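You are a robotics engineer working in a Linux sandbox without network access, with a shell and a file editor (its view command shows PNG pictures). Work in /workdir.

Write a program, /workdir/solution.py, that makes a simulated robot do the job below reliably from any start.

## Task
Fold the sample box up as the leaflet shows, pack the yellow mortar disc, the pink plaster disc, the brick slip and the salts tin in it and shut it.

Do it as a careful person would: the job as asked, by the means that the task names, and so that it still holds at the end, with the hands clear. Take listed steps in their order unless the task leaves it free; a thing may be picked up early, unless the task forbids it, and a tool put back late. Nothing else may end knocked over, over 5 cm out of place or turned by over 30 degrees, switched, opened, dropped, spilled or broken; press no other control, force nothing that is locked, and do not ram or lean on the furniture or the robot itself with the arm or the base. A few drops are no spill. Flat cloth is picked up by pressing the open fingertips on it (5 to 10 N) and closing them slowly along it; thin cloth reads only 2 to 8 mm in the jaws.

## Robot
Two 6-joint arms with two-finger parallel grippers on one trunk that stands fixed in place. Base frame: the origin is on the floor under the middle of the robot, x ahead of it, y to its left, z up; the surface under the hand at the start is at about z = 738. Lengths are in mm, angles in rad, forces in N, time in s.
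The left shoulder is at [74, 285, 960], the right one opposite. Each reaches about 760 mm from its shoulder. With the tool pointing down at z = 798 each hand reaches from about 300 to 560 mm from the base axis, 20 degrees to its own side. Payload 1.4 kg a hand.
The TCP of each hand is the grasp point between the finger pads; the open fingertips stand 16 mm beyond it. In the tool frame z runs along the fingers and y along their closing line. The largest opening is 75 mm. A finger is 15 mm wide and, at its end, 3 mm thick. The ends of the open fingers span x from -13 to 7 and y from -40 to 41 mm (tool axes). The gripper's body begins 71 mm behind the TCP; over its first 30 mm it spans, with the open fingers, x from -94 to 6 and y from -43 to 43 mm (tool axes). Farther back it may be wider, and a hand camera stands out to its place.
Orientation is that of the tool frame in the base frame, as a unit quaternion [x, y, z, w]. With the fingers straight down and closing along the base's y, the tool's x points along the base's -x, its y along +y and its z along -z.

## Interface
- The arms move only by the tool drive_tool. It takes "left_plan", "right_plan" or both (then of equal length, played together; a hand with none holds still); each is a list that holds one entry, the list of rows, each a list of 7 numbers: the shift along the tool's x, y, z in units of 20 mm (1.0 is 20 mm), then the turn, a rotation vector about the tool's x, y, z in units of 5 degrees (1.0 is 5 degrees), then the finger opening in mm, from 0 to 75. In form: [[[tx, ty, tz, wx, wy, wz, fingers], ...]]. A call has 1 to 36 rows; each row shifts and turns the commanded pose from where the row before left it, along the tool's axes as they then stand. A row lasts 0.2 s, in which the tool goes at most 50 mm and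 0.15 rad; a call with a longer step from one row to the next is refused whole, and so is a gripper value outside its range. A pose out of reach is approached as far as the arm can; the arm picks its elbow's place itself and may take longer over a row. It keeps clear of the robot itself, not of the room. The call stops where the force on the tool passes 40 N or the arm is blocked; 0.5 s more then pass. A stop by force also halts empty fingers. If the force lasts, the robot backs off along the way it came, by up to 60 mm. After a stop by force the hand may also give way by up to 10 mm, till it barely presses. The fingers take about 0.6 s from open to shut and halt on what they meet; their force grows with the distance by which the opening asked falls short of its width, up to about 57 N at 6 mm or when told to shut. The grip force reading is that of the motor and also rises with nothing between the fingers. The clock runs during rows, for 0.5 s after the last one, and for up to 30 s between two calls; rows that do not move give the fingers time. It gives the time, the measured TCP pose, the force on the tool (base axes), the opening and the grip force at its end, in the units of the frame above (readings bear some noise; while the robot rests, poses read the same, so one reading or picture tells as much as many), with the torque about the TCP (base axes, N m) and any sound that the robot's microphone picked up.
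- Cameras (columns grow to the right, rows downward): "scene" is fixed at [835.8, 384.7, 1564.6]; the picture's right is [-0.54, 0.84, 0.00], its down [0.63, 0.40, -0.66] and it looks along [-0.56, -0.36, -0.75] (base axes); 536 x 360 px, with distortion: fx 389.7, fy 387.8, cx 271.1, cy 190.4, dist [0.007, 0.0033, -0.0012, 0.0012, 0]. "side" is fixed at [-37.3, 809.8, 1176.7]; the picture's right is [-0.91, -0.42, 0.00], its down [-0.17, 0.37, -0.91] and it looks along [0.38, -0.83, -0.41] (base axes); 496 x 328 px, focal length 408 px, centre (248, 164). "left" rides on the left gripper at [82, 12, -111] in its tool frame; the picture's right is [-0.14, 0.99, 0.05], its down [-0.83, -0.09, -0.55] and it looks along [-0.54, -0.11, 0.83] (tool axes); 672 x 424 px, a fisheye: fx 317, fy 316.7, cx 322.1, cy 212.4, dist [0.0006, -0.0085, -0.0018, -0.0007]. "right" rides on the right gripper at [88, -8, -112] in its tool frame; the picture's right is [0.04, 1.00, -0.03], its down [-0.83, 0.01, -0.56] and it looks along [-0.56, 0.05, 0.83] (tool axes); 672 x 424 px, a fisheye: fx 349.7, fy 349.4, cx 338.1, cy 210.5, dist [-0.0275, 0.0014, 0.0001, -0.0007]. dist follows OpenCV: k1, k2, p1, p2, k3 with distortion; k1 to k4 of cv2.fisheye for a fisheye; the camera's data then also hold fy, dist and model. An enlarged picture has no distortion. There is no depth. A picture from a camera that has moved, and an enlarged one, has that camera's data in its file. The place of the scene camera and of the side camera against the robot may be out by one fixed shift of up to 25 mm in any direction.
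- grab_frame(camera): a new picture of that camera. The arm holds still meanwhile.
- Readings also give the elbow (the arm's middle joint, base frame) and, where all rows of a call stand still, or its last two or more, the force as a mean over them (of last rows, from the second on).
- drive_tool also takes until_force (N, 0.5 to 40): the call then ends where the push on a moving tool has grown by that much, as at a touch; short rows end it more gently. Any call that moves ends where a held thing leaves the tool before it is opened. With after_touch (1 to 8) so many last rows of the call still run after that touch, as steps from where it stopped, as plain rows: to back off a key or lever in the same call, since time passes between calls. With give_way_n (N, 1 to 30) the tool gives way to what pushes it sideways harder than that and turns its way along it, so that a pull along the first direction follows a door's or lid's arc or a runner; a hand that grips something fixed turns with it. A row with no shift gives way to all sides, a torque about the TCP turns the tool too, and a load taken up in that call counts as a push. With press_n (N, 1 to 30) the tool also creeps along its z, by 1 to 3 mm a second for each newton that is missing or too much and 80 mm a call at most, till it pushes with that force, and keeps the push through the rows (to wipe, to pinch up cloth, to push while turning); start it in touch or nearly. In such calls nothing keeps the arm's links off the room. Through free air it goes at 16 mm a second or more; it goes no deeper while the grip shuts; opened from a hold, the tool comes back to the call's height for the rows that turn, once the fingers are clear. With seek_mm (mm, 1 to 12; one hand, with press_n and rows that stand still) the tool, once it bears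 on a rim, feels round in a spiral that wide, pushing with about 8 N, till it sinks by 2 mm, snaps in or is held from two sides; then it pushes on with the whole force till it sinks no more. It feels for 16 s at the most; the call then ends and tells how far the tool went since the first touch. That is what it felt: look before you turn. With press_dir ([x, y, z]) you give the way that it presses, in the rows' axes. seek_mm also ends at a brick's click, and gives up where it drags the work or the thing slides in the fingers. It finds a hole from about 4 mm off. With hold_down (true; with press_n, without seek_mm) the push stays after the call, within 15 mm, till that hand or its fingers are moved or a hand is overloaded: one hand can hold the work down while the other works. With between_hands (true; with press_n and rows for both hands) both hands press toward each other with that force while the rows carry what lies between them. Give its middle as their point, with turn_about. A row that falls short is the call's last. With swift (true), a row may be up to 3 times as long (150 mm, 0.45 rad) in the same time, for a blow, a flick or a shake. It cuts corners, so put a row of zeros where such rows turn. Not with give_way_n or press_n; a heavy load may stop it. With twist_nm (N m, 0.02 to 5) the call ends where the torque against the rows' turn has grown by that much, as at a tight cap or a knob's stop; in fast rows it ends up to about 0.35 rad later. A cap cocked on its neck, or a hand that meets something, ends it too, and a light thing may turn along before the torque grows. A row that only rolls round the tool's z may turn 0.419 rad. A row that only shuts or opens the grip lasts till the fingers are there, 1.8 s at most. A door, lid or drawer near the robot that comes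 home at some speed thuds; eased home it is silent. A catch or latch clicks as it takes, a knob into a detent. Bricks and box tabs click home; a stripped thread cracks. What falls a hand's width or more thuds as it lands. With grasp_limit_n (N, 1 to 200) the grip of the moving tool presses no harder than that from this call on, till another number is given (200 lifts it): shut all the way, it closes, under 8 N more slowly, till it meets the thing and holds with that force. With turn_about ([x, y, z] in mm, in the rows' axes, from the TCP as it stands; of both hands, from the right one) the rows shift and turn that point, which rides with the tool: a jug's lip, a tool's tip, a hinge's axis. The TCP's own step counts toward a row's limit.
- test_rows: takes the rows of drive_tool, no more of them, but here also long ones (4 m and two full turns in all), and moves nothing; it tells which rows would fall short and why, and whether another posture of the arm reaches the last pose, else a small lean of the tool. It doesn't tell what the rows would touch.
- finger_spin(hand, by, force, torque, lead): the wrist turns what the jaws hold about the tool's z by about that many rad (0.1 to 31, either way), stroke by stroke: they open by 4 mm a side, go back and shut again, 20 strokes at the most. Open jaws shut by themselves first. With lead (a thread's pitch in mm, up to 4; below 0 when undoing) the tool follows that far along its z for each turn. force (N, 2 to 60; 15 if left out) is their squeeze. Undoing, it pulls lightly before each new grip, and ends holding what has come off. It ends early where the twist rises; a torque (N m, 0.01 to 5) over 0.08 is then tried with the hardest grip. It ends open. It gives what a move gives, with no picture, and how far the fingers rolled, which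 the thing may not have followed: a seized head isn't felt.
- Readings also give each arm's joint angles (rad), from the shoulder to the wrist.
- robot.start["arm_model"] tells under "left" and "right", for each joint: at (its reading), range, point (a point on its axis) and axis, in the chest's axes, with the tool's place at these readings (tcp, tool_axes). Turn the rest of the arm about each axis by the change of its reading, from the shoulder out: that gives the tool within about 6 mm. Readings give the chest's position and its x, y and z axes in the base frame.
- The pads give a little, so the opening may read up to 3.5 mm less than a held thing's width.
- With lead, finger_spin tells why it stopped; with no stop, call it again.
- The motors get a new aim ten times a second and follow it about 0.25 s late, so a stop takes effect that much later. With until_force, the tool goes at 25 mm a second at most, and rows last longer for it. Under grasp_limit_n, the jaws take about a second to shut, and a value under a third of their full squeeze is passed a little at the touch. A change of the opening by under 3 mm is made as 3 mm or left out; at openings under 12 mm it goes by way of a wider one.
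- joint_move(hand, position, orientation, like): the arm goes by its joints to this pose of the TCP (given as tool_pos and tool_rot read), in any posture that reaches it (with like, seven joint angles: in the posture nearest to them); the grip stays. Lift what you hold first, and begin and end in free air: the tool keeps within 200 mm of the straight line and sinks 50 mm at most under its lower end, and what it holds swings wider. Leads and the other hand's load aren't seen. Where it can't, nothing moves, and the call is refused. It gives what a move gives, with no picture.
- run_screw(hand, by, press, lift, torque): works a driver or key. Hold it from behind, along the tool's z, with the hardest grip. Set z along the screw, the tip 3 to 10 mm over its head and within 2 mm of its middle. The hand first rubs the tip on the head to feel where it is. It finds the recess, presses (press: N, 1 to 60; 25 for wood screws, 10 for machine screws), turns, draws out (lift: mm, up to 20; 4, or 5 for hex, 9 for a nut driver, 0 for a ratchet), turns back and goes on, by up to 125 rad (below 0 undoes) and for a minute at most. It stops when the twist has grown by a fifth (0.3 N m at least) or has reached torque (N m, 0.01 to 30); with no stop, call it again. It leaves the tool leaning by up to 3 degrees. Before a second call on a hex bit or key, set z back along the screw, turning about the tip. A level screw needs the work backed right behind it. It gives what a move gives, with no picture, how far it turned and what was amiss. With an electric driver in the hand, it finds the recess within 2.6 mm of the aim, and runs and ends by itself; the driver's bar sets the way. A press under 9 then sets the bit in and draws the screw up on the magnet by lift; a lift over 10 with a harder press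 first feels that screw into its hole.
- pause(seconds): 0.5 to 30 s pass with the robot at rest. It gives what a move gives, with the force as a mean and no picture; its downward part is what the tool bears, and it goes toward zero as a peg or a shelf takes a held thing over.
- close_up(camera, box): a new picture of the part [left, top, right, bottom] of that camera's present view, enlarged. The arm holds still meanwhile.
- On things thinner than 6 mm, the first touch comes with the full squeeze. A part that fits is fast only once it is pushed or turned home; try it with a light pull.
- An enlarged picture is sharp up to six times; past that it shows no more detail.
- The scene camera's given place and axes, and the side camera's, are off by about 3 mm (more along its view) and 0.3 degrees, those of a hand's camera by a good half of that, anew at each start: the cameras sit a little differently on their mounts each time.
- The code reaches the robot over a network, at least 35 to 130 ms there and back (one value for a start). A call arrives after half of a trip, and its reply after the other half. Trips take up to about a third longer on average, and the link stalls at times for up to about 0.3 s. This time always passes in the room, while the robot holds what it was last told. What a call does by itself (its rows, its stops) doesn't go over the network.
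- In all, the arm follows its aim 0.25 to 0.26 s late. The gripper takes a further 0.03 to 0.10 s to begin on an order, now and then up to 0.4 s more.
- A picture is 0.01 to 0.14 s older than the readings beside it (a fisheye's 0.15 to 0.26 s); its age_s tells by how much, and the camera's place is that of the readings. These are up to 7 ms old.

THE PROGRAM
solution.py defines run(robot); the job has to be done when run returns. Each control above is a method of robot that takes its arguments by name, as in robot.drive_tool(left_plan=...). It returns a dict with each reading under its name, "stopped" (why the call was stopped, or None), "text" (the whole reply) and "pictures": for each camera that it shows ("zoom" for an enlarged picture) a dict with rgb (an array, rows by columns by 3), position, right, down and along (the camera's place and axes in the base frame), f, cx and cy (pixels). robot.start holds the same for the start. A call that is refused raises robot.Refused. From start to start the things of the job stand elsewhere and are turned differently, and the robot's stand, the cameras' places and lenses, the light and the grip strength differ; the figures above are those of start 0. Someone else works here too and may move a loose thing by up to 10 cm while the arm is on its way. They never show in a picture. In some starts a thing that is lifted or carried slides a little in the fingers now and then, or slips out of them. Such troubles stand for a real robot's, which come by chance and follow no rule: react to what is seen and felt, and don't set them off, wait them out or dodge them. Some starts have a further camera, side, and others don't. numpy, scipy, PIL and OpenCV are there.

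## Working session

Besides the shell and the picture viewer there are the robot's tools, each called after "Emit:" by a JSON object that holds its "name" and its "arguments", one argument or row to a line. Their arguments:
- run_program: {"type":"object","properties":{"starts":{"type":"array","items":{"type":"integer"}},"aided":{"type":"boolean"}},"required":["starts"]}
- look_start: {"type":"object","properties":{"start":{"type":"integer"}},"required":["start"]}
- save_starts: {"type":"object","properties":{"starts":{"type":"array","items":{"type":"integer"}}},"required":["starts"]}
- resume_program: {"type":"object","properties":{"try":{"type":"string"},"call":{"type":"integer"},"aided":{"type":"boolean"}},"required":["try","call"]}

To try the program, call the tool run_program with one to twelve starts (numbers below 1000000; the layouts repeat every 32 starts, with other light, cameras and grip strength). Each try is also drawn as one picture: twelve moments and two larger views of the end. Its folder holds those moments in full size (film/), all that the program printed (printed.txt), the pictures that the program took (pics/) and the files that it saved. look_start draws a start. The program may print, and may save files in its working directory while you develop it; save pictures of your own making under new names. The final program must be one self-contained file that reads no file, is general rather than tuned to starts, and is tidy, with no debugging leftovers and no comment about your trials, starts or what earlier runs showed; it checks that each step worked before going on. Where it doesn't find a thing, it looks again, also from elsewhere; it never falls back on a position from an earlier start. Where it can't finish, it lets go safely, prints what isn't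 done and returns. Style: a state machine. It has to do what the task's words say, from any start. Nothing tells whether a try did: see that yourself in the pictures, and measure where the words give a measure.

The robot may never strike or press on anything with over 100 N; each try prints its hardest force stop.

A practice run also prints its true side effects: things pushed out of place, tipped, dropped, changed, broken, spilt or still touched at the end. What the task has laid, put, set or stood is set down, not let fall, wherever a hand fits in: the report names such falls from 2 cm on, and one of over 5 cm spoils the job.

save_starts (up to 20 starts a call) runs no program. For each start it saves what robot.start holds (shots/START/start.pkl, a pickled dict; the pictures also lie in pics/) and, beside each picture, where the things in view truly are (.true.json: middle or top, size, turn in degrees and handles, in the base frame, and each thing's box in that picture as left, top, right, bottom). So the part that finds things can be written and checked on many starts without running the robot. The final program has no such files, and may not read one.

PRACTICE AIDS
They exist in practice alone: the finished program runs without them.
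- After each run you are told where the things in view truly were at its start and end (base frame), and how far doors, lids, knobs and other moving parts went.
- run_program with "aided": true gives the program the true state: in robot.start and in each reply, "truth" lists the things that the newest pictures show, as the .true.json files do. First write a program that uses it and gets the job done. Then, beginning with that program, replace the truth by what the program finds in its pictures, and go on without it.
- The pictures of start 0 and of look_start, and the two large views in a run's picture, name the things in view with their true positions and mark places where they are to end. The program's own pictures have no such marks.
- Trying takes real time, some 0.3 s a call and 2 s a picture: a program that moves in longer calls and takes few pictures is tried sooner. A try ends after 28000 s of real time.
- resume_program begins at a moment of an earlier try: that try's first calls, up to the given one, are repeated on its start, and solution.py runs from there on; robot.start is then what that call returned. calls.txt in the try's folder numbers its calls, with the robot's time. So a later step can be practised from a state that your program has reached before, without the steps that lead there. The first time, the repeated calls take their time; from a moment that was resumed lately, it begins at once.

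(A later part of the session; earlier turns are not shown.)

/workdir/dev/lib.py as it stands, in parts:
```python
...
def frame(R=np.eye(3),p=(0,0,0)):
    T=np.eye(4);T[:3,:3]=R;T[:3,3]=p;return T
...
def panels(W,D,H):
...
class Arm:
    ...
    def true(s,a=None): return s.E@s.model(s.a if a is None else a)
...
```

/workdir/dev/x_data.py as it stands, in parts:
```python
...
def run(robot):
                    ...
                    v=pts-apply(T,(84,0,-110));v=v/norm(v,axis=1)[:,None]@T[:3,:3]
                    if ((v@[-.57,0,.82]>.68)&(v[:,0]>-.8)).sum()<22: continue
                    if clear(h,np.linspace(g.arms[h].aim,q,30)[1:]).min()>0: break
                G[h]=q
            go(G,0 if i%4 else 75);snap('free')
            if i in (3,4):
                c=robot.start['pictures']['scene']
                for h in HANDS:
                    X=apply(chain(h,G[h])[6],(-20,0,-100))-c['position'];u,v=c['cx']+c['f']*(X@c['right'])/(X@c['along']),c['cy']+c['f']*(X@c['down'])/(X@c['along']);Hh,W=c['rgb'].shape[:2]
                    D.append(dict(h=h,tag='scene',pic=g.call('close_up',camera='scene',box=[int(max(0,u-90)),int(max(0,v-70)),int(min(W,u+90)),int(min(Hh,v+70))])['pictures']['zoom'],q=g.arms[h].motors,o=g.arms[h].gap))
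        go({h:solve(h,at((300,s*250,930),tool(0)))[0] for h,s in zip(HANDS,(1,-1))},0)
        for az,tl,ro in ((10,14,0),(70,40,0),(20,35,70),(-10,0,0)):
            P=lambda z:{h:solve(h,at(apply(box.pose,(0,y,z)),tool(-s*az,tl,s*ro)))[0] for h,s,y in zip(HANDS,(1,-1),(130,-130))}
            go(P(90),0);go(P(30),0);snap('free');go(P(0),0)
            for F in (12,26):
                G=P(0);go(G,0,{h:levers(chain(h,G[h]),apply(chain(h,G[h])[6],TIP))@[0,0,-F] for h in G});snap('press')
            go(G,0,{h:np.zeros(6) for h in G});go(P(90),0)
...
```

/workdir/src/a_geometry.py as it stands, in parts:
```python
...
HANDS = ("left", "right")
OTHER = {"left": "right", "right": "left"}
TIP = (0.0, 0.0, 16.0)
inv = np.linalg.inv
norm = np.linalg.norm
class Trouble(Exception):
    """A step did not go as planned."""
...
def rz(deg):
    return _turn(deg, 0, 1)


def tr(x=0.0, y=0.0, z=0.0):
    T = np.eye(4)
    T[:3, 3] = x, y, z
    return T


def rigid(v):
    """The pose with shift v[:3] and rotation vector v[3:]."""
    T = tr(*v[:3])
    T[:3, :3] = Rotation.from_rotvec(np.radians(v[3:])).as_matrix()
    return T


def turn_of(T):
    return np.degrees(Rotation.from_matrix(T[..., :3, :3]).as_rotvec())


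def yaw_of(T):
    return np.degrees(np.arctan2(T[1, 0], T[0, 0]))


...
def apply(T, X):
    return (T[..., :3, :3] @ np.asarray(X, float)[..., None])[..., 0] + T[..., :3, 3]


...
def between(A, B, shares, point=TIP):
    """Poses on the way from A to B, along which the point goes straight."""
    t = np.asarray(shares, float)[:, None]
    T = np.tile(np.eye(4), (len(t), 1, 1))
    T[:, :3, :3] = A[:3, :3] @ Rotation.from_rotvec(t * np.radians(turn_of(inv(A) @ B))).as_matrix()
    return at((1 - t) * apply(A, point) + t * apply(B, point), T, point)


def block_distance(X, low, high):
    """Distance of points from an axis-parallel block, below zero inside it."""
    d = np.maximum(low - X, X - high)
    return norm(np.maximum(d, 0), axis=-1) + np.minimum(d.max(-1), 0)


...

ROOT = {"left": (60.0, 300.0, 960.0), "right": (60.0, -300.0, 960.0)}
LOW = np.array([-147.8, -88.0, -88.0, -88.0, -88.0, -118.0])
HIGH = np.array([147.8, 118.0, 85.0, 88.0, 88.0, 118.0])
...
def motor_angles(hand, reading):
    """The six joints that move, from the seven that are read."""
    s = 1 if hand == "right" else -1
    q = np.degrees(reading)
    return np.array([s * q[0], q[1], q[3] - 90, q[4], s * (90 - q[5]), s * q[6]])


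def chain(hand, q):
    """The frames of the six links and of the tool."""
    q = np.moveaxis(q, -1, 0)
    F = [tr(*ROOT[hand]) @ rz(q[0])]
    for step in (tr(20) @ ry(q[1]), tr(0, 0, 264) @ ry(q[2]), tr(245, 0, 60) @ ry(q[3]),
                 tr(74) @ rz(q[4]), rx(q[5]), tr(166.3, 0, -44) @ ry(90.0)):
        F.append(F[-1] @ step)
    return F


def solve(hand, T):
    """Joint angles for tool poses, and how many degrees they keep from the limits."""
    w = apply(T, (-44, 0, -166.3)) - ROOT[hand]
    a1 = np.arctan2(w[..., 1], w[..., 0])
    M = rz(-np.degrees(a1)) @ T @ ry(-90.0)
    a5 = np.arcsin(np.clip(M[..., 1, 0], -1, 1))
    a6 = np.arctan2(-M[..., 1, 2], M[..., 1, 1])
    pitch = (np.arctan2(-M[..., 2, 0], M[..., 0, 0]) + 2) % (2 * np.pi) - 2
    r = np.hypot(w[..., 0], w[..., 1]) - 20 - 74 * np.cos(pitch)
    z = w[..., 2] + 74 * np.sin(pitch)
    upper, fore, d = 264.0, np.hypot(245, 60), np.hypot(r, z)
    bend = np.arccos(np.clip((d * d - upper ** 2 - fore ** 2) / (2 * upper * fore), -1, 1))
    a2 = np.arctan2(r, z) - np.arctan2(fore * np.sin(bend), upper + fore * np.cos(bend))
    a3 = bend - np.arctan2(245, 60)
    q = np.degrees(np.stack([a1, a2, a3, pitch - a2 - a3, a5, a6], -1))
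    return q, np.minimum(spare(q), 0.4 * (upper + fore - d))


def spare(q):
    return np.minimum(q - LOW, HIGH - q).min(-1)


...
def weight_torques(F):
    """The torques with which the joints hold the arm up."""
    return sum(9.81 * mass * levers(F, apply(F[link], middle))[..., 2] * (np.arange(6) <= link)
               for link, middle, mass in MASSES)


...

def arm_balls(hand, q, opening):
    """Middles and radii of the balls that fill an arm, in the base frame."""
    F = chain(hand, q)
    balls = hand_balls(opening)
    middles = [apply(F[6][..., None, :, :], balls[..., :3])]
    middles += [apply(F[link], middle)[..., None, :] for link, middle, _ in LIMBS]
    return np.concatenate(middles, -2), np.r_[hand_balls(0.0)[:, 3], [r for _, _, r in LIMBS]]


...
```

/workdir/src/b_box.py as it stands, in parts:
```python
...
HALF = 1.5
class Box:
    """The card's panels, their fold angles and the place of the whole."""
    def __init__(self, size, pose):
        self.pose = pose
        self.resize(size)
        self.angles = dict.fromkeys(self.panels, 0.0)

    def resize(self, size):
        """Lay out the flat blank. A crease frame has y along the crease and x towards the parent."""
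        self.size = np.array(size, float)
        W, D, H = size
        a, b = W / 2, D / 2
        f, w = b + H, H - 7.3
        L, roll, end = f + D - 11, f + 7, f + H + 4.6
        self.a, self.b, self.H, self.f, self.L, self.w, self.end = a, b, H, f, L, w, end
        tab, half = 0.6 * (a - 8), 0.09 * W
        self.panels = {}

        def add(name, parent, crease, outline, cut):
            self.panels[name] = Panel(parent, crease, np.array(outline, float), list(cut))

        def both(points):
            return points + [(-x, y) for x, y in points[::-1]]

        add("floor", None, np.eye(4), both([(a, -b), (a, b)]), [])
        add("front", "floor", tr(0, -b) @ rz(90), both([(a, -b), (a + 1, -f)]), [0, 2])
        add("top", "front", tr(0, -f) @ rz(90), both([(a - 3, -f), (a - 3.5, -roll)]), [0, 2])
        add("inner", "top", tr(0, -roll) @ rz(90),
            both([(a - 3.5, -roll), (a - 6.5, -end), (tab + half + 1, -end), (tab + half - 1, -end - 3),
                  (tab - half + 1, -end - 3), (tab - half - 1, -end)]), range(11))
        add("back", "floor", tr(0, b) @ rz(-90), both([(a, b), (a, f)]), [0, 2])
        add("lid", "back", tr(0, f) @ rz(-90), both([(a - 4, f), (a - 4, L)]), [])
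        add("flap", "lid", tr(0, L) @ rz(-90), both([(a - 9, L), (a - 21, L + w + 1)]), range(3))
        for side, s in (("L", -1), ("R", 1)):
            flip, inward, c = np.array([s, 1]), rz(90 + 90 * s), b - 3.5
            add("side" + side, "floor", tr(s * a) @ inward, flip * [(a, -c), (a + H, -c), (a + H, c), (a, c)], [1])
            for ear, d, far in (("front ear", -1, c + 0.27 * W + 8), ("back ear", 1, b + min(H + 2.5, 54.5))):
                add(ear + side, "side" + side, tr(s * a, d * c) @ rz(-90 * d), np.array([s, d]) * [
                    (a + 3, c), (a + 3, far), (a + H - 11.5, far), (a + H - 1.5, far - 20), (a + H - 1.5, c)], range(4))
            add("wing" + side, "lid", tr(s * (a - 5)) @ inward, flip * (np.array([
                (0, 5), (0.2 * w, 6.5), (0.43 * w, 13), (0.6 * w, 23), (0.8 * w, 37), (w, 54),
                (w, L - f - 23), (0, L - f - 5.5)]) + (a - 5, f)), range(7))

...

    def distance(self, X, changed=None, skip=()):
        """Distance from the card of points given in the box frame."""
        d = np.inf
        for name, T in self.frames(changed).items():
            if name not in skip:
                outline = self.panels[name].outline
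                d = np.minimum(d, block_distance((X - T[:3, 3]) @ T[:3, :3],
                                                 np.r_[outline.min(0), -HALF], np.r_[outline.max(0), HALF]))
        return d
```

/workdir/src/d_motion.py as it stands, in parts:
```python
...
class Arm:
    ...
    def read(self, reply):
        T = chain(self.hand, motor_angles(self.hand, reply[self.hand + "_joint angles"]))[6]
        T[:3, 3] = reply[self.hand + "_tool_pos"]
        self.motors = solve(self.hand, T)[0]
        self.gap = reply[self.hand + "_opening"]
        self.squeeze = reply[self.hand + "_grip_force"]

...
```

```bash
cd /workdir && cut -c1-160 runs/012_start0/printed.txt | tail -22; awk '/^def main/,0' runs/012_start0/solution.py | tail -30
```

```text
31 drag: l[2.7 57.4 -0.9] e[-17.3 17.4 -1.9] F[-6 6 13] box[4 -3 0] 0/0 
32 drag: l[11.5 48. -0.7] e[-18.5 18. -1.7] F[-5 5 11] box[11 -11 0] 0/0 
33 up: l[29.2 32. 60.1] e[-0.8 2. 0.1] F[0 0 -4] box[12 -12 0] 0/0 
look left [ 1.   2.1 -0.1  0.1  0.1  0.1] (172, 172, 0.21)
37 press: l[-0.5 41.7 -1.2] e[-0.5 1.7 -2.2] F[-2 0 10] 
look right [ 1.5 -0.   1.3 -0.5 -0.  -0.3] (106, 112, 0.13)
saved s1 call 42
43 edge: r[-162.7 -32. 1.2] e[-6.9 -2. 4.2] F[-5 -2 7] 
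44 push: r[-111.4 -16.1 16.2] e[44.4 13.9 18.2] F[-2 -1 -1] box[4 1 0] 1/0 
45 0: r[-110.5 -14.5 22.4] e[45.2 15.5 22.4] F[1 1 -4] box[4 1 0] 1/0 
46 5: r[-110. -13.9 24.8] e[45.6 16.1 20. ] F[0 0 -4] box[4 1 0] 1/0 
47 10: r[-110. -14. 28.4] e[44.9 16. 18.7] F[0 -1 -2] box[4 1 0] 1/0 
48 15: r[-108.7 -13.9 34.2] e[45.1 16.1 19.8] F[1 0 -3] box[4 1 0] 1/0 
49 20: r[-109. -14.7 36. ] e[43.4 15.3 16.9] F[0 1 -3] box[4 1 0] 1/0 
50 30: r[-105.7 -16. 43.8] e[42.6 14. 15.9] F[-1 0 -3] box[4 1 0] 1/0 
51 40: r[-102.5 -17.8 48.7] e[40.2 12.2 12.8] F[-1 1 -2] box[4 1 0] 1/0 
52 50: r[-99.9 -19.8 53. ] e[35.9 10.2 10.3] F[0 0 -2] box[4 1 0] 1/0 
53 60: r[-96.2 -21.5 55.4] e[31.7 8.5 7.1] F[-4 -3 0] box[4 1 0] 1/0 
54 off: r[-176.7 -30.1 57.6] e[6.1 -0.1 1.9] F[5 5 -3] box[4 1 0] 1/0 
55 wait: box[4 1 0] 1/0 
56 wait: box[4 1 0] 1/0 
57 wait: box[4 1 0] 1/0 
def main(robot):
    g=Rig2(robot,'cal0')
    a=g.W/2;b=g.D/2;H=g.H;e=b+2*H+4.6
    RL=tool(-60,30)
    g.move((at([0,60,30],RL),0))
    g.move(at([0,60,1],RL),v=8)
    g.move(at([0,60,1],RL),tag='press',F=(0,0,-4),hold=1)
    for k in (1,2,3): g.move(at([10*k,60-10*k,1],RL),tag='drag',F=(0,0,-4),v=5)
    g.move(at([30,30,60],RL),tag='up')
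    g.look('left')
    RL=tool(-90,30)
    g.move([(at([0,40,30],RL),0),at([0,40,8],RL),at([0,40,1],RL)])
    g.move(at([0,40,1],RL),tag='press',F=(0,0,-8),hold=1)
    RR=tool(0,12,90);f=(0,0,16)
    g.move(right=[(at([-a-H-10,-30,60],RR,f),0)])
    g.look('right')
    g.move(right=[at([-a-H-8,-30,5],RR,f)])
    g.save('s1')
    g.move(right=[at([-a-H-6,-30,-3],RR,f),at([-a-H-3,-30,-3],RR,f)],v=3,tag='edge',F=(0,0,-2))
    g.move(right=at([-a-H-3,-30,-2],RR,f),F=(8,0,-1),tag='push')
    for th in (0,5,10,15,20,30,40,50,60):
        c,s=np.cos(np.radians(th)),np.sin(np.radians(th))
        g.move(right=at([-a-H*c-3,-30,H*s],RR,f),F=(6*c+3*s,0,-6*s+3*c),tag=f'{th}',v=3)
    g.move(right=at([-a-H-30,-30,H],RR,f),tag='off')
    for t in (1,5,20):
        g.call('pause',seconds=t);g.show('wait')
```

```bash
cd /workdir && cat > dev/t.py <<'EOF'
import pickle,sys
exec(open('src/a_geometry.py').read())
np.set_printoptions(precision=2,suppress=True,linewidth=220)
DATA=pickle.load(open('dev/id3.pkl','rb'))
GIVE=np.degrees(1 / np.array([80, 80, 80, 10, 10, 10]))
MEAN=np.array([[0]*6,[.04]*3+[.23]*3,[.14]*6,[0,0,0,0,-.9,0],[0]*6]);SIG=np.array([[1,.6,.6,2.5,2.5,3],[.02]*3+[.1]*3,[.05]*6,[5,4,3,.15,.4,.1],[1.7,1.7,3,.17,.17,.17]])
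def make(D,h,c,t0,meas):
    Q=np.array([d['q'] for d in D]);M=np.array([d['M'] for d in D]);g=weight_torques(chain(h,Q));lead=np.array([d['lead'] for d in D]);tq=np.array([d['tq'] for d in D])
    pd=(np.array([d['cmd'] for d in D])-Q)/GIVE;tau=g+(pd if meas else tq)
    def cam(x):
        p=MEAN+SIG*x[:30].reshape(5,6);R=tr(*ROOT[h])
        return R@rigid(p[3])@inv(R)@chain(h,Q+p[0]-p[1]*tau-p[2]*np.tanh((g+tq+c*lead)/t0))[6]@M@rigid(p[4])
    return cam,M
def fit(D,h,K,*a):
    cam,M=make(D,h,*a);Ti=inv(np.array([d['T'] for d in D]))
    def f(x):
        E=Ti@cam(x);e=np.c_[E[:,:3,3],turn_of(E)];return np.concatenate([d['R']@np.r_[v,x[30:]]+d['c'] for d,v in zip(D,e)]+[x*2])
    r=least_squares(f,np.zeros(30+len(K)));x=r.x
    return np.sqrt((r.fun[:-len(x)]**2).sum()/sum(d['npt'] for d in D)),x
for s,(DD,B,K) in DATA.items():
    for h in HANDS:
        D=[d for d in DD if d['h']==h and d['i']<28]
        print(s,h,np.array([fit(D,h,K,*a)[0] for a in ((.05,.02,0),(.1,.05,0),(.1,.1,0),(.2,.1,0),(.3,.1,0),(.1,.05,1))]))
        P=[d for d in DD if d['h']==h and d['i']>=28];a=(.1,.05,0)
        for sub in (D,D[::3]):
            x=fit(sub,h,K,*a)[1];cam,M=make(P,h,*a);C=cam(x);T=np.array([d['T'] for d in P]);p=MEAN+SIG*x[:30].reshape(5,6);Mi=inv(M@rigid(p[4]))
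            pr=np.array([d['tag']=='press' for d in P])
            print('  z model',(apply(C@Mi,TIP)[:,2]-B[2,3])[pr].round(1),'seen',(apply(T@Mi,TIP)[:,2]-B[2,3])[pr].round(1),'tilt',norm(turn_of(C@inv(T))[:,:2],axis=1)[pr].round(1))
EOF
OMP_NUM_THREADS=1 python3 dev/t.py
```

```text
20 left [0.45 0.41 0.39 0.41 0.44 0.3 ]
  z model [ 1.4  3.1  1.4  0.1 -0.6] seen [ 1.7  4.5  3.   0.4 -0. ] tilt [0.2 0.2 0.3 0.1 0.3]
  z model [ 0.   1.2 -0.8 -1.1 -2.3] seen [ 0.8  3.6  1.9 -0.5 -0.9] tilt [0.3 0.3 0.3 0.1 0.2]
20 right [0.27 0.28 0.26 0.28 0.3  0.25]
  z model [2.3 1.8 5.1 2.7 1.  0.7] seen [ 0.2  0.2  5.2  2.8 -1.3 -1.8] tilt [0.4 0.4 0.1 0.2 0.3 0.5]
  z model [2.4 1.9 5.2 3.  1.  0.8] seen [ 0.2  0.2  5.2  2.8 -1.3 -1.8] tilt [0.4 0.3 0.1 0.3 0.3 0.6]
23 left [0.36 0.35 0.34 0.35 0.36 0.29]
  z model [2.4 0.1 4.6 2.8 1.  0.4] seen [3.2 2.5 5.7 3.4 1.4 1.1] tilt [0.5 0.8 0.2 0.3 0.4 0.6]
  z model [3.4 2.  5.5 3.7 2.  2.3] seen [3.1 2.4 5.9 3.3 1.3 0.9] tilt [0.3 0.5 0.3 0.4 0.3 0.3]
23 right [0.26 0.27 0.27 0.31 0.32 0.25]
  z model [2.3 1.3 5.4 2.8 1.  1. ] seen [ 1.2  1.   6.   3.  -1.4 -1.5] tilt [0.6 0.8 0.1 0.2 1.  0.9]
  z model [2.6 2.1 5.5 2.9 1.2 1.7] seen [ 0.7  0.6  5.6  2.6 -1.9 -1.9] tilt [0.5 0.7 0.1 0.3 0.9 0.7]
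12 left [0.35 0.3  0.29 0.31 0.33 0.27]
  z model [1.5 0.9 4.1 2.4] seen [1.8 1.3 4.7 3. ] tilt [0.2 0.2 0.1 0.2]
  z model [ 0.4 -0.6  2.8  1. ] seen [1.  0.5 4.2 2.2] tilt [0.2 0.2 0.2 0. ]
12 right [0.35 0.32 0.32 0.34 0.36 0.28]
  z model [2.4 1.9 4.2 2.2] seen [ 0.1 -0.2  4.9  2.8] tilt [0.5 0.6 0.1 0.3]
  z model [1.5 0.4 3.4 1.4] seen [-0.4 -0.7  4.7  2.2] tilt [0.6 0.7 0.1 0.4]
```

```bash
cd /workdir && python3 - <<'EOF'
import re
p='src/a_geometry.py';s=open(p).read()
s=s.replace('ROOT = {"left": (60.0, 300.0, 960.0), "right": (60.0, -300.0, 960.0)}','ROOT = {"left": tr(60, 300, 960), "right": tr(60, -300, 960)}')
s=s.replace('def chain(hand, q):','def chain(root, q):').replace('F = [tr(*ROOT[hand]) @ rz(q[0])]','F = [root @ rz(q[0])]')
s=s.replace('def solve(hand, T):','def solve(root, T):').replace('    w = apply(T, (-44, 0, -166.3)) - ROOT[hand]\n','    T = inv(root) @ T\n    w = apply(T, (-44, 0, -166.3))\n')
s=s.replace('def arm_balls(hand, q, opening):','def arm_balls(root, q, opening):').replace('    F = chain(hand, q)\n','    F = chain(root, q)\n')
s=s.replace('OTHER = {"left": "right", "right": "left"}','OTHER = {"left": "right", "right": "left"}\nSIDE = {"left": 1, "right": -1}')
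open(p,'w').write(s)
p='src/b_box.py';s=open(p).read()
s=s.replace('W, D, H = size\n','W, D, H, front_ear, back_ear = size\n').replace('f + H + 4.6','f + H + 5.9').replace('(a - 3.5, -roll), (a - 6.5, -end)','(a - 3, -roll), (a - 6, -end)').replace('both([(a - 3, -f), (a - 3.5, -roll)])','both([(a - 3, -f), (a - 3, -roll)])').replace('L + w + 1)','L + w + 0.4)')
s=s.replace('c + 0.27 * W + 8), ("back ear", 1, b + min(H + 2.5, 54.5))','c + 0.27 * W + front_ear), ("back ear", 1, f + back_ear)')
s=s.replace('''        self.angles = dict.fromkeys(self.panels, 0.0)
''','''        self.angles = dict.fromkeys(self.panels, 0.0)
        self.marks = {}
        for name, p in self.panels.items():
            counts = (norm(np.roll(p.outline, -1, 0) - p.outline, axis=1) / 6).astype(int)
            if p.cut:
                self.marks[name] = np.concatenate([k + (np.arange(counts[k]) + 0.5) / max(counts[k], 1) for k in p.cut])
''')
s=s.replace('''    def distance(self, X''','''    def rims(self, names=None, changed=None):
        """Points on the cut edges, each with its outward direction and its panel's normal, in the box frame."""
        frames, found = self.frames(changed), []
        for name in names or self.marks:
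            outline, T = self.panels[name].outline, frames[name]
            k, share = self.marks[name].astype(int), self.marks[name][:, None] % 1
            edge = (np.roll(outline, -1, 0) - outline)[k]
            outward = edge[:, ::-1] * (1, -1) / norm(edge, axis=1)[:, None]
            outward *= np.sign(cv2.contourArea(outline.astype(np.float32), True))
            found.append([(outline[k] + share * edge) @ T[:3, :2].T + T[:3, 3], outward @ T[:3, :2].T,
                          np.tile(T[:3, 2], (len(k), 1))])
        return np.concatenate(found, 1)

    def hides(self, X, eye, changed=None):
        """Which points lie behind the card, seen from the eye; all in the box frame."""
        hidden = np.zeros(len(X), bool)
        for name, T in self.frames(changed).items():
            Y, e, outline = (X - T[:3, 3]) @ T[:3, :3], (eye - T[:3, 3]) @ T[:3, :3], self.panels[name].outline
            hit = (Y + (e - Y) * Y[:, 2:] / (Y[:, 2:] - e[2] + 1e-9))[:, :2]
            hidden |= ((Y[:, 2] * np.sign(e[2]) < -HALF - 0.2)
                       & (block_distance(hit, outline.min(0), outline.max(0)) < 2))
        return hidden

    def distance(self, X''')
open(p,'w').write(s)
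EOF
git init -q . 2>/dev/null; rm -rf .git; rm src/d_motion.py
cat > src/c_arms.py <<'EOF'
# --------------------------------------------------------------------------
# The arms' control
# --------------------------------------------------------------------------

Track = namedtuple("Track", "joints opening torque")
FRICTION = np.array([0.24, 0.1, 0.48, 0.36, 0.55, 0.42])
FRICTION_BY_LOAD = np.array([0, 0.075, 0, 0.25, 0, 0])
SERVO_GIVE = np.degrees(1 / np.array([80, 80, 80, 10, 10, 10]))
# Rows: the joints' zero, their flex and their play, then the poses of the arm's root and of its camera.
FLAW_MEAN = np.array([[0] * 6, [0.04] * 3 + [0.23] * 3, [0.14] * 6, [0, 0, 0, 0, -0.9, 0], [0] * 6])
FLAW_SPREAD = np.array([[1, 0.6, 0.6, 2.5, 2.5, 3], [0.02] * 3 + [0.1] * 3, [0.05] * 6,
                        [5, 4, 3, 0.15, 0.4, 0.1], [1.7, 1.7, 3, 0.17, 0.17, 0.17]])


def posture(motors, load, torque, lead):
    """What decides the true joint angles: the motors' angles, their load and the side on which the play lies."""
    weight = weight_torques(chain(np.eye(4), motors))
    return np.stack([motors, weight + load, np.tanh((weight + torque) / 0.1 + lead)], -2)


class Arm:
    """One arm: what it was told, what its motors read and where it truly is."""

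    def __init__(self, hand, reply):
        self.hand = hand
        self.calibrate(np.zeros(30))
        self.read(reply)
        self.opening = float(np.clip(self.gap, 0, 75))
        self.forget()

    def calibrate(self, flaws):
        self.flaws = flaws
        self.zero, self.flex, self.play, root, mount = FLAW_MEAN + FLAW_SPREAD * flaws.reshape(5, 6)
        self.root, self.mount = ROOT[self.hand] @ rigid(root), rigid(mount)

    def read(self, reply):
        self.reading = reply[self.hand + "_joint angles"]
        T = chain(ROOT[self.hand], motor_angles(self.hand, self.reading))[6]
        T[:3, 3] = reply[self.hand + "_tool_pos"]
        self.motors = solve(ROOT[self.hand], T)[0]
        self.gap = reply[self.hand + "_opening"]

    def forget(self):
        """Take the present posture as the one commanded."""
        self.command = self.motors
        self.lead, self.torque = np.zeros((2, 6))
        self.aim = self.joints()

    def state(self):
        return posture(self.motors, (self.command - self.motors) / SERVO_GIVE, self.torque, self.lead)

    def joints(self, state=None):
        motors, load, side = np.moveaxis(self.state() if state is None else state, -2, 0)
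        return motors + self.zero - self.flex * load - self.play * side

    def pose(self, state=None):
        return chain(self.root, self.joints(state))[6]

    def commands(self, track):
        """Motor commands that make up for the flaws, lead each joint by its friction and yield the torques."""
        leads, lead = [], self.lead
        for step in np.diff(track.joints, axis=0, prepend=[self.aim]):
            lead = np.clip(lead + step / 0.12, -1, 1)
            leads.append(lead)
        weight = weight_torques(chain(self.root, track.joints))
        ahead = (FRICTION + FRICTION_BY_LOAD * abs(weight)) * leads + SERVO_GIVE * track.torque
        error = self.joints(posture(track.joints, ahead / SERVO_GIVE, track.torque, leads)) - track.joints
        return track.joints - error + ahead, leads

    def reach(self, T, torque=0.0):
        """Joint angles for true tool poses, and how many degrees motors and commands keep from their limits."""
        q, margin = solve(self.root, T)
        motors = q - self.zero
        return q, np.minimum(margin + 3, np.minimum(spare(motors), spare(motors + SERVO_GIVE * torque)) - 1)

    def balls(self):
        return arm_balls(self.root, self.aim, self.opening)


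class Rig:
    """Both arms and the calls that move them."""

    def __init__(self, robot):
        self.robot = robot
        self.arms = {hand: Arm(hand, robot.start) for hand in HANDS}
        self.heard = ""

    def call(self, name, **arguments):
        try:
            reply = getattr(self.robot, name)(**arguments)
        except self.robot.Refused as refusal:
            raise Trouble(f"{name} was refused: {refusal}")
        if "left_tool_pos" in reply:
            for arm in self.arms.values():
                arm.read(reply)
        self.heard += str(reply.get("heard", ""))
        return reply

    def play(self, tracks, **options):
        """Drive the arms through tracks of equal length."""
        told, leads, poses = {}, {}, {}
        parts = 1
        for hand, track in tracks.items():
            told[hand], leads[hand] = self.arms[hand].commands(track)
            if spare(told[hand]).min() < -1.5:
                raise Trouble(f"the {hand} arm would pass a joint limit")
            told[hand] = np.clip(told[hand], LOW + 0.2, HIGH - 0.2)
            poses[hand] = chain(ROOT[hand], np.vstack([self.arms[hand].command, told[hand]]))[6]
            steps = inv(poses[hand][:-1]) @ poses[hand][1:]
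            parts = np.maximum(parts, np.ceil(np.maximum(norm(steps[:, :3, 3], axis=1) / 46,
                                                         norm(turn_of(steps), axis=1) / 8.2))).astype(int)
        index = np.repeat(np.arange(len(parts)), parts)
        rows = {}
        for hand, P in poses.items():
            P = np.vstack([P[:1]] + [between(A, B, np.arange(1, n + 1) / n, (0, 0, 0)) for A, B, n in zip(P, P[1:], parts)])
            steps = inv(P[:-1]) @ P[1:]
            rows[hand] = np.c_[steps[:, :3, 3] / 20, turn_of(steps) / 5, tracks[hand].opening[index]]
        for first in range(0, len(index), 36):
            reply = self.call("drive_tool", **{hand + "_plan": [r[first:first + 36].tolist()] for hand, r in rows.items()},
                              **options)
            k = index[first:first + 36][-1]
            for hand, track in tracks.items():
                arm = self.arms[hand]
                arm.command, arm.lead = told[hand][k], leads[hand][k]
                arm.aim, arm.opening, arm.torque = (part[k] for part in track)
            fault = reply["stopped"] or next((f"{key}: {reply[key]}" for key in reply if "out of reach" in key), None)
            if fault:
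                for arm in self.arms.values():
                    arm.forget()
                raise Trouble(fault)

    def look(self, hands=HANDS):
        """Pictures from the hands' cameras, once the arms are at rest."""
        self.call("pause", seconds=0.5)
        return [View(self.call("grab_frame", camera=hand)["pictures"][hand], hand, self.arms) for hand in hands]


EOF
cat > src/d_vision.py <<'EOF'
# --------------------------------------------------------------------------
# Pictures
# --------------------------------------------------------------------------

class View:
    """A picture from a hand's camera, with the state of the arm that took it."""

    def __init__(self, picture, hand, arms):
        self.arm, self.state = arms[hand], arms[hand].state()
        self.lens = {key: picture.get(key) for key in ("model", "dist", "f", "fy", "cx", "cy")}
        self.rgb = np.asarray(picture["rgb"])
        given = tr(*picture["position"])
        given[:3, :3] = np.transpose([picture["right"], picture["down"], picture["along"]])
        self.bracket = inv(chain(ROOT[hand], self.arm.motors)[6]) @ given
        self.blocked = np.zeros(self.rgb.shape[:2], np.uint8)
        for arm in arms.values():
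            X, radii = arm_balls(arm.root, arm.joints(), arm.gap)
            X = apply(inv(self.pose()), X)
            for point, pixel, radius in zip(X, self.project(X), radii + (3 if arm is self.arm else 8)):
                if point[2] > 0.3 * norm(point) and norm(point) > 3 * radius:
                    cv2.circle(self.blocked, tuple(int(u) for u in pixel), int(self.lens["f"] * radius / norm(point)), 1, -1)

    def pose(self):
        return self.arm.pose(self.state) @ self.bracket @ self.arm.mount

    def project(self, X):
        """The pixels of points that are given in the camera's frame."""
        lens, k = self.lens, self.lens["dist"]
        if lens["model"] == "fisheye":
            r = np.maximum(norm(X[..., :2], axis=-1, keepdims=True), 1e-9)
            angle = np.minimum(np.arctan2(r, X[..., 2:]), 1.4)
            u = X[..., :2] / r * angle * np.polyval([*k[::-1], 1], angle ** 2)
        else:
            u = np.clip(X[..., :2] / np.maximum(X[..., 2:], 1e-6), -2, 2)
            if k is not None:
                square = (u * u).sum(-1, keepdims=True)
                u = u * (np.polyval([k[4], k[1], k[0], 1], square) + 2 * u @ [[k[3]], [k[2]]]) + square * (k[3], k[2])
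        return u * (lens["f"], lens["fy"] or lens["f"]) + (lens["cx"], lens["cy"])

    def shows(self, X):
        """Which points of the camera's frame lie in the picture and not behind an arm."""
        u = self.project(X)
        inner = np.clip(u, 4, np.array(self.blocked.shape[::-1]) - 5)
        return ((u == inner).all(-1) & (X[..., 2] > 0.55 * norm(X, axis=-1))
                & (self.blocked[inner[..., 1].astype(int), inner[..., 0].astype(int)] == 0))

    def colours(self, pixels, blur=0.7):
        """The logarithms of red, green and blue at a two-dimensional array of pixels."""
        image = np.log(cv2.GaussianBlur(self.rgb.astype(np.float32), (0, 0), blur) + 8)
        return cv2.remap(image, pixels.astype(np.float32), None, cv2.INTER_LINEAR, borderMode=cv2.BORDER_REPLICATE)

    def plan(self, grid, blur=0.7):
        """The colours at a grid of points of the base frame, and which of them are in view."""
        X = apply(inv(self.pose()), grid)
        return self.colours(self.project(X), blur), self.shows(X)

    def across(self, X, outward, normal):
        """For edge points in the camera's frame: pixels, outward normals, and shifts along those for each mm."""
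        u = self.project(X)
        slope = (self.project(X[:, None] + 0.1 * np.eye(3)) - u[:, None]) / 0.1
        n = np.einsum("ij,ijk->ik", np.cross(normal, outward), slope)[:, ::-1] * (1, -1)
        n /= norm(n, axis=1)[:, None] + 1e-9
        n *= np.where(np.einsum("ij,ijk,ik->i", outward, slope, n) < 0, -1, 1)[:, None]
        return u, n, np.einsum("ijk,ik->ij", slope, n)


def level_grid(xs, ys, z):
    return np.stack(np.broadcast_arrays(np.asarray(xs, float)[:, None], np.asarray(ys, float), z), -1)


def peak(score, axis_values):
    """For each row, the place and the height of its highest value, between the samples."""
    rows, k = np.arange(len(score)), np.clip(score.argmax(1), 1, score.shape[1] - 2)
    before, top, after = score[rows, k - 1], score[rows, k], score[rows, k + 1]
    share = np.clip(0.5 * (before - after) / np.minimum(before - 2 * top + after, -1e-6), -1, 1)
    return axis_values[k] + share * (axis_values[1] - axis_values[0]), top


def robust_step(J, wanted, x, width):
    """The change of x (unit prior) that makes J @ change come near to most of the wanted shifts."""
    step = np.zeros(len(x))
    for _ in range(8):
        weighed = J.T / (width ** 2 + (J @ step - wanted) ** 2) / 6
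        step = np.linalg.solve(weighed @ J + np.eye(len(x)), weighed @ wanted - x)
    return step


# --------------------------------------------------------------------------
# Finding the flat blank, and the arms' flaws from it
# --------------------------------------------------------------------------

TABLE_HEIGHT = 740.0
USUAL_SIZE = np.array([193, 184, 53, 9, 2.5])


def whiteness(view, grid):
    """From 1 where the picture shows white card to -1 where it shows something darker; 0 out of view."""
    colours, seen = view.plan(grid, 1.0)
    white = np.log(np.percentile(view.rgb[..., 2], 96) + 8)
    return (np.clip((colours[..., 2] - white + 0.42) / 0.15, -1, 1) * seen).astype(np.float32)


def spot_blank(views, sizes, yaws, z=TABLE_HEIGHT, cell=5):
    """The flat blank that best matches the white parts of the pictures, among the given sizes and yaws."""
    grid = level_grid(np.arange(0, 900, cell), np.arange(-600, 850, cell), z)
    white = sum(whiteness(view, grid) for view in views)
    best, found, half = -np.inf, None, 500 // cell
    for size in sizes:
        box = Box(size, None)
        for yaw in yaws:
            shape = np.zeros((2 * half + 1,) * 2, np.float32)
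            for p in box.panels.values():
                corners = (p.outline @ rz(yaw)[:2, :2].T / cell + half)[:, ::-1]
                cv2.fillPoly(shape, [np.round(corners).astype(np.int32)], 1)
            score = cv2.filter2D(white, -1, shape - 0.9 * cv2.GaussianBlur(shape, (0, 0), 30 / cell),
                                 borderType=cv2.BORDER_CONSTANT)
            if score.max() > best:
                best, found = score.max(), (size, tr(*grid.reshape(-1, 3)[score.argmax()]) @ rz(yaw))
    return Box(*found)


def white_edges(view, X, outward, normal, reach):
    """How far from the given edge points white card ends, where that is seen, and pixels for each mm."""
    u, n, gain = view.across(X, outward, normal)
    steps = np.arange(-reach - 2, reach + 2.1, 0.5)
    blue = np.exp(view.colours(u[:, None] + steps[:, None] * n[:, None])[..., 2])
    blue /= np.percentile(view.rgb[..., 2], 96) + 8
    drop = (blue[:, 2:-6] - blue[:, 6:-2]) * (blue[:, :-8] > 0.5)
    shift, height = peak(drop * np.exp(-0.3 * (steps[4:-4] / reach) ** 2), steps[4:-4])
    return shift, height > 0.1, gain


def adjust(box, arms, views, reaches):
    """Fit the arms' flaws and the blank's size and place to the pictures; gives the share of edge that fits."""
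    start = box.pose

    def edges(x):
        for arm, flaws in zip(arms.values(), (x[:30], x[30:60])):
            arm.calibrate(flaws)
        box.resize(USUAL_SIZE + x[60:65] * (15, 15, 4, 2, 2))
        box.pose = start @ tr(*x[65:68] * (50, 50, 8)) @ rz(10 * x[68])
        X, outward, normal = box.rims()
        T = np.array([inv(view.pose()) @ box.pose for view in views])[:, None]
        return apply(T, X + HALF * normal), apply(T, outward) - T[..., :3, 3], apply(T, normal) - T[..., :3, 3]

    x = np.r_[np.concatenate([arm.flaws for arm in arms.values()]), (box.size - USUAL_SIZE) / (15, 15, 4, 2, 2), 0, 0, 0, 0]
    X = edges(x)[0]
    slopes = np.stack([(edges(x + 0.01 * unit)[0] - X) / 0.01 for unit in np.eye(len(x))], -1)
    for reach in reaches:
        J, wanted, in_view = [], [], 0
        for view, slope, X, outward, normal in zip(views, slopes, *edges(x)):
            shift, found, gain = white_edges(view, X, outward, normal, reach)
            found &= view.shows(X)
            in_view += view.shows(X).sum()
            J.append(np.einsum("ij,ijk->ik", gain[found], slope[found]))
            wanted.append(shift[found])
        J, wanted = np.vstack(J), np.concatenate(wanted)
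        step = robust_step(J, wanted, x, max(0.7, reach / 4))
        x = x + step
    edges(x)
    return (abs(J @ step - wanted) < 1.2).sum() / max(in_view, 200)


EOF
cat > dev/t.py <<'EOF'
import glob,pickle,json,time,sys
exec(''.join(open(f).read() for f in sorted(glob.glob('src/*.py'))))
np.set_printoptions(precision=1,suppress=True,linewidth=220)
for s in range(32):
    st=pickle.load(open(f'shots/{s}/start.pkl','rb'));T={t['name']:t for f in glob.glob(f'shots/{s}/pics/*.true.json') for t in json.load(open(f))['things']}['sample box']
    arms={h:Arm(h,st) for h in HANDS};V=[View(st['pictures'][h],h,arms) for h in HANDS];t=time.time()
    b=spot_blank(V,[USUAL_SIZE*k for k in (.93,1,1.07)],range(-90,91,4));e=np.r_[b.pose[:3,3]-T['centre'],yaw_of(b.pose)-T['yaw']]
    q=adjust(b,arms,V,(40,40,30,30,20,20,12,12,8,5,3,3));print(s,e,np.r_[b.pose[:3,3]-T['centre'],yaw_of(b.pose)-T['yaw']],b.size[:2]-T['size'][:2],'%.2f %.1fs'%(q,time.time()-t))
EOF
OMP_NUM_THREADS=1 python3 dev/t.py
```

```text
0 [  4. -12.   0.   3.] [-5.2 -0.1  1.5  0.3] [-1.2 -0.5] 0.98 0.9s
1 [ 9. 22. -1. -3.] [ 9.9 -4.5  2.7 -2.2] [-0.3  0.7] 0.95 0.8s
2 [ -3. -13.   0.   3.] [-12.5   2.1   2.6   2.7] [-1.7 -1.6] 0.99 0.9s
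3 [ 19. -11.   6.  -5.] [-2.2 -2.   6.1 -1.5] [-2.8 -2.7] 0.97 0.9s
4 [14.  5. -4. -3.] [ 4.3 -0.3 -2.7 -1.2] [2.2 3.9] 0.99 0.9s
5 [-4.  9.  6.  1.] [-1.9 -4.6  9.  -0.4] [-6.  -5.9] 0.98 0.9s
6 [  6.   0. -10.   2.] [-5.1  0.3  1.4  0.1] [-2.  -1.1] 0.97 0.9s
7 [ -8.  -2. -10.   4.] [ 0.5  1.7 -5.4  0.3] [3.3 3. ] 1.00 1.0s
8 [ 6.  7. -7.  0.] [-6.4  1.8 -1.1  2.1] [-0.7 -1.4] 0.98 0.9s
9 [ 15.  11. -10.   1.] [ 5.3 -7.3 -5.3 -2.7] [3.6 4.3] 0.95 0.8s
10 [ 5.  6. -7.  4.] [-4.6  0.2 -3.2 -0.6] [1.1 2. ] 0.92 0.9s
11 [ 25.  21. -11.   2.] [ 1.2  2.  -5.9 -0. ] [3.4 2.4] 0.86 0.9s
12 [21.  5. -4. -5.] [ 0.5 -3.1 -1.5 -1.5] [0.7 1.6] 0.91 0.9s
13 [-33.  -5.   9.  -4.] [29.1  4.1  6.2 -3.3] [-1.5 -1.5] 0.99 0.9s
14 [15. -8.  1. -5.] [  5.2 -14.7  -1.5  -3.3] [2.  1.6] 0.62 0.9s
15 [ 1. -1. -4.  3.] [-5.   2.1  1.8  0.3] [-0.7  0.2] 0.98 0.9s
16 [ -6. -19.  -1.  -1.] [-18.3   9.7   1.4   2.2] [1.6 0.8] 0.92 0.9s
17 [ 12. -18.  -6.   1.] [-3.8  1.7 -5.3  0.2] [0.4 1.3] 0.94 0.9s
18 [13.  2. -5. -4.] [ 0.  -1.8 -2.6 -0.4] [-0.   0.4] 0.91 1.0s
19 [ -1. 113.   2. -11.] [-24.6  59.6   8.7  -1.5] [18.1 25.8] 0.33 0.9s
20 [ -8. -21.   0.   3.] [-9.2  5.9 -0.6  1.4] [0.8 2. ] 0.97 0.9s
21 [ 9. 13. -4.  3.] [-14.8  -6.1   4.6   0.9] [-4.1 -4.3] 1.00 1.0s
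22 [12. 46. -8.  3.] [ 1.6 -4.1 -1.6 -1.6] [ 0.  -0.4] 0.89 1.0s
23 [-10.  13.   5.  -2.] [-1.4 -1.2  8.8 -0.6] [-2.7 -2.6] 0.97 1.0s
24 [ 4. 21.  5. -5.] [-3.4 -3.2  7.3  0.7] [-3.1 -2.3] 0.97 0.9s
25 [22. 16. -5. -1.] [ 1.4 -8.3  1.3 -2.2] [1.2 1.5] 0.96 0.9s
26 [ -9. -19.   5.  -2.] [-15.4  -3.3   7.5   2.3] [-5.1 -5.6] 0.99 0.9s
27 [-11.  -1.   3.  -1.] [ 4.9 -5.   3.4 -0.2] [-1.8 -0.9] 0.95 1.0s
28 [-7.  0. -8. -3.] [ 5.4  2.2 -0.6 -0.7] [ 0.1 -0.7] 0.94 0.9s
29 [-4. -1.  0.  1.] [-4.2 -0.   3.6  1.5] [-0.9 -1.2] 1.00 0.9s
30 [-12.  -3.   5.   2.] [-4.4 -5.   1.3 -1.6] [0.1 1.3] 0.95 0.9s
31 [-8. 14.  4.  0.] [12.2 -0.9  2.2 -1.3] [0.8 1.9] 0.99 1.0s
```

```bash
cd /workdir && for r in 026 027 028 031 033 034 036 037 038; do echo "#### $r"; python3 - <<EOF
s=open('runs/${r}_start0/solution.py').read();i=s.rfind('def main');print(s[i:].count('\n'), 'side' in s[i:], 'ear(' in s[i:], 'inner' in s[i:])
EOF
done; awk '/^def main/,0' runs/026_start0/solution.py; cut -c1-150 runs/026_start0/printed.txt | grep -v look | head -30
```

```text
#### 026
15 False True False
#### 027
19 False True True
#### 028
18 False True True
#### 031
11 False False False
#### 033
24 False False True
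#### 034
23 False False True
#### 036
7 False False False
#### 037
14 False False False
#### 038
13 False False False
def main(robot):
    g=Rig2(robot,'p6')
    a=g.W/2;b=g.D/2;H=g.H
    rise(g,'right')
    for n,sx in (('fearR',1),('fearL',-1)):
        R=tool(-90,28)
        g.move((at([sx*a,45,80],R),50));g.look('left')
        g.move([(at([sx*a,45,3],R),50),(at([sx*a,45,1],R),0),(at([sx*a,45,1],R),0,(0,0,-2)),(at([sx*a,45,1],R),0,(0,0,-18))])
        ear(g,'right',n,tool(40,20+10*sx,-20))
        g.move((g.aimed('left'),50),hold=2);rise(g,'left')
    g.move(at([0,170,90],tool(-30,25)))
    press(g,'right',[0,-60,1],tool(60,30,-45))
    ear(g,'left','bearL',tool(-70,15,20));ear(g,'left','bearR',tool(-45,25,20))
    rise(g,'right')
    pinch_up(g,'right',frame(rz(90),(0,-b-H-7,0)),1,-10,H-2.4,cams=BASE,d=12)
159 fearR o=0.0 gf=43.2: r[79.3 -56.3 39.4] e[12. 4.6 9.6] F[1.3 1.8 -1.1] sideR=90 fearR=168
162 off o=0.0 gf=42.3: r[66.7 -111.8 87.6] e[-0.9 -1.3 -2.2] F[-1.2 -0.7 3.2] fearR=91
175 fearL o=0.0 gf=42.5: r[-80.5 -60.1 29.8] e[-13.3 0.8 0. ] F[-0.7 2.1 -1.6] sideL=90 fearL=171 sideR=78
178 off o=0.0 gf=42.6: r[-68. -112.2 88.3] e[-0.4 -1.6 -1.4] F[-0.1 -0. 3.5] fearL=92
189 bearL o=0.0 gf=40.1: l[-97.3 120. 34.4] e[-30.1 59.1 4.6] F[-0.6 -9.8 -12.3] sideL=94 bearL=27 fearL=94
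192 off o=0.0 gf=39.6: l[-71. 107.9 89.5] e[-3.4 -2.6 -0.2] F[0.8 1.2 2.9] bearL=28
199 bearR o=0.0 gf=40.2: l[83.9 51.9 39.7] e[16.7 -9. 9.9] F[1.2 -2.1 -2. ] sideL=84 fearL=92 sideR=65 bearR=146
202 off o=0.0 gf=39.8: l[68.6 110.8 88.3] e[1. 0.2 -1.5] F[-1.2 1.2 4.2] bearR=78
210 touch o=66.1 gf=1.8: r[0.3 -140.2 2.7] e[0.3 -1.4 1.2] F[0.4 1. -5.9] 
213 press o=66.1 gf=2.0: r[-3.9 -141.5 -1.7] e[-3.9 -1.8 -3.2] F[-0.4 0. -25.2] 
216 lift o=61.6 gf=7.2: r[-1.3 -141.7 4.1] e[-1.3 3.7 -0.9] F[0.1 -0.1 -23.5] top=18 inner=20 sideR=66 fearR=105
220 open o=74.9 gf=0.1: r[-2.5 -139.7 4.6] e[-2.5 0.1 -3.4] F[-0.1 -0.5 3. ] box[0 4 0] -1/0 top=3 inner=4 sideR=67 fearR=91
```

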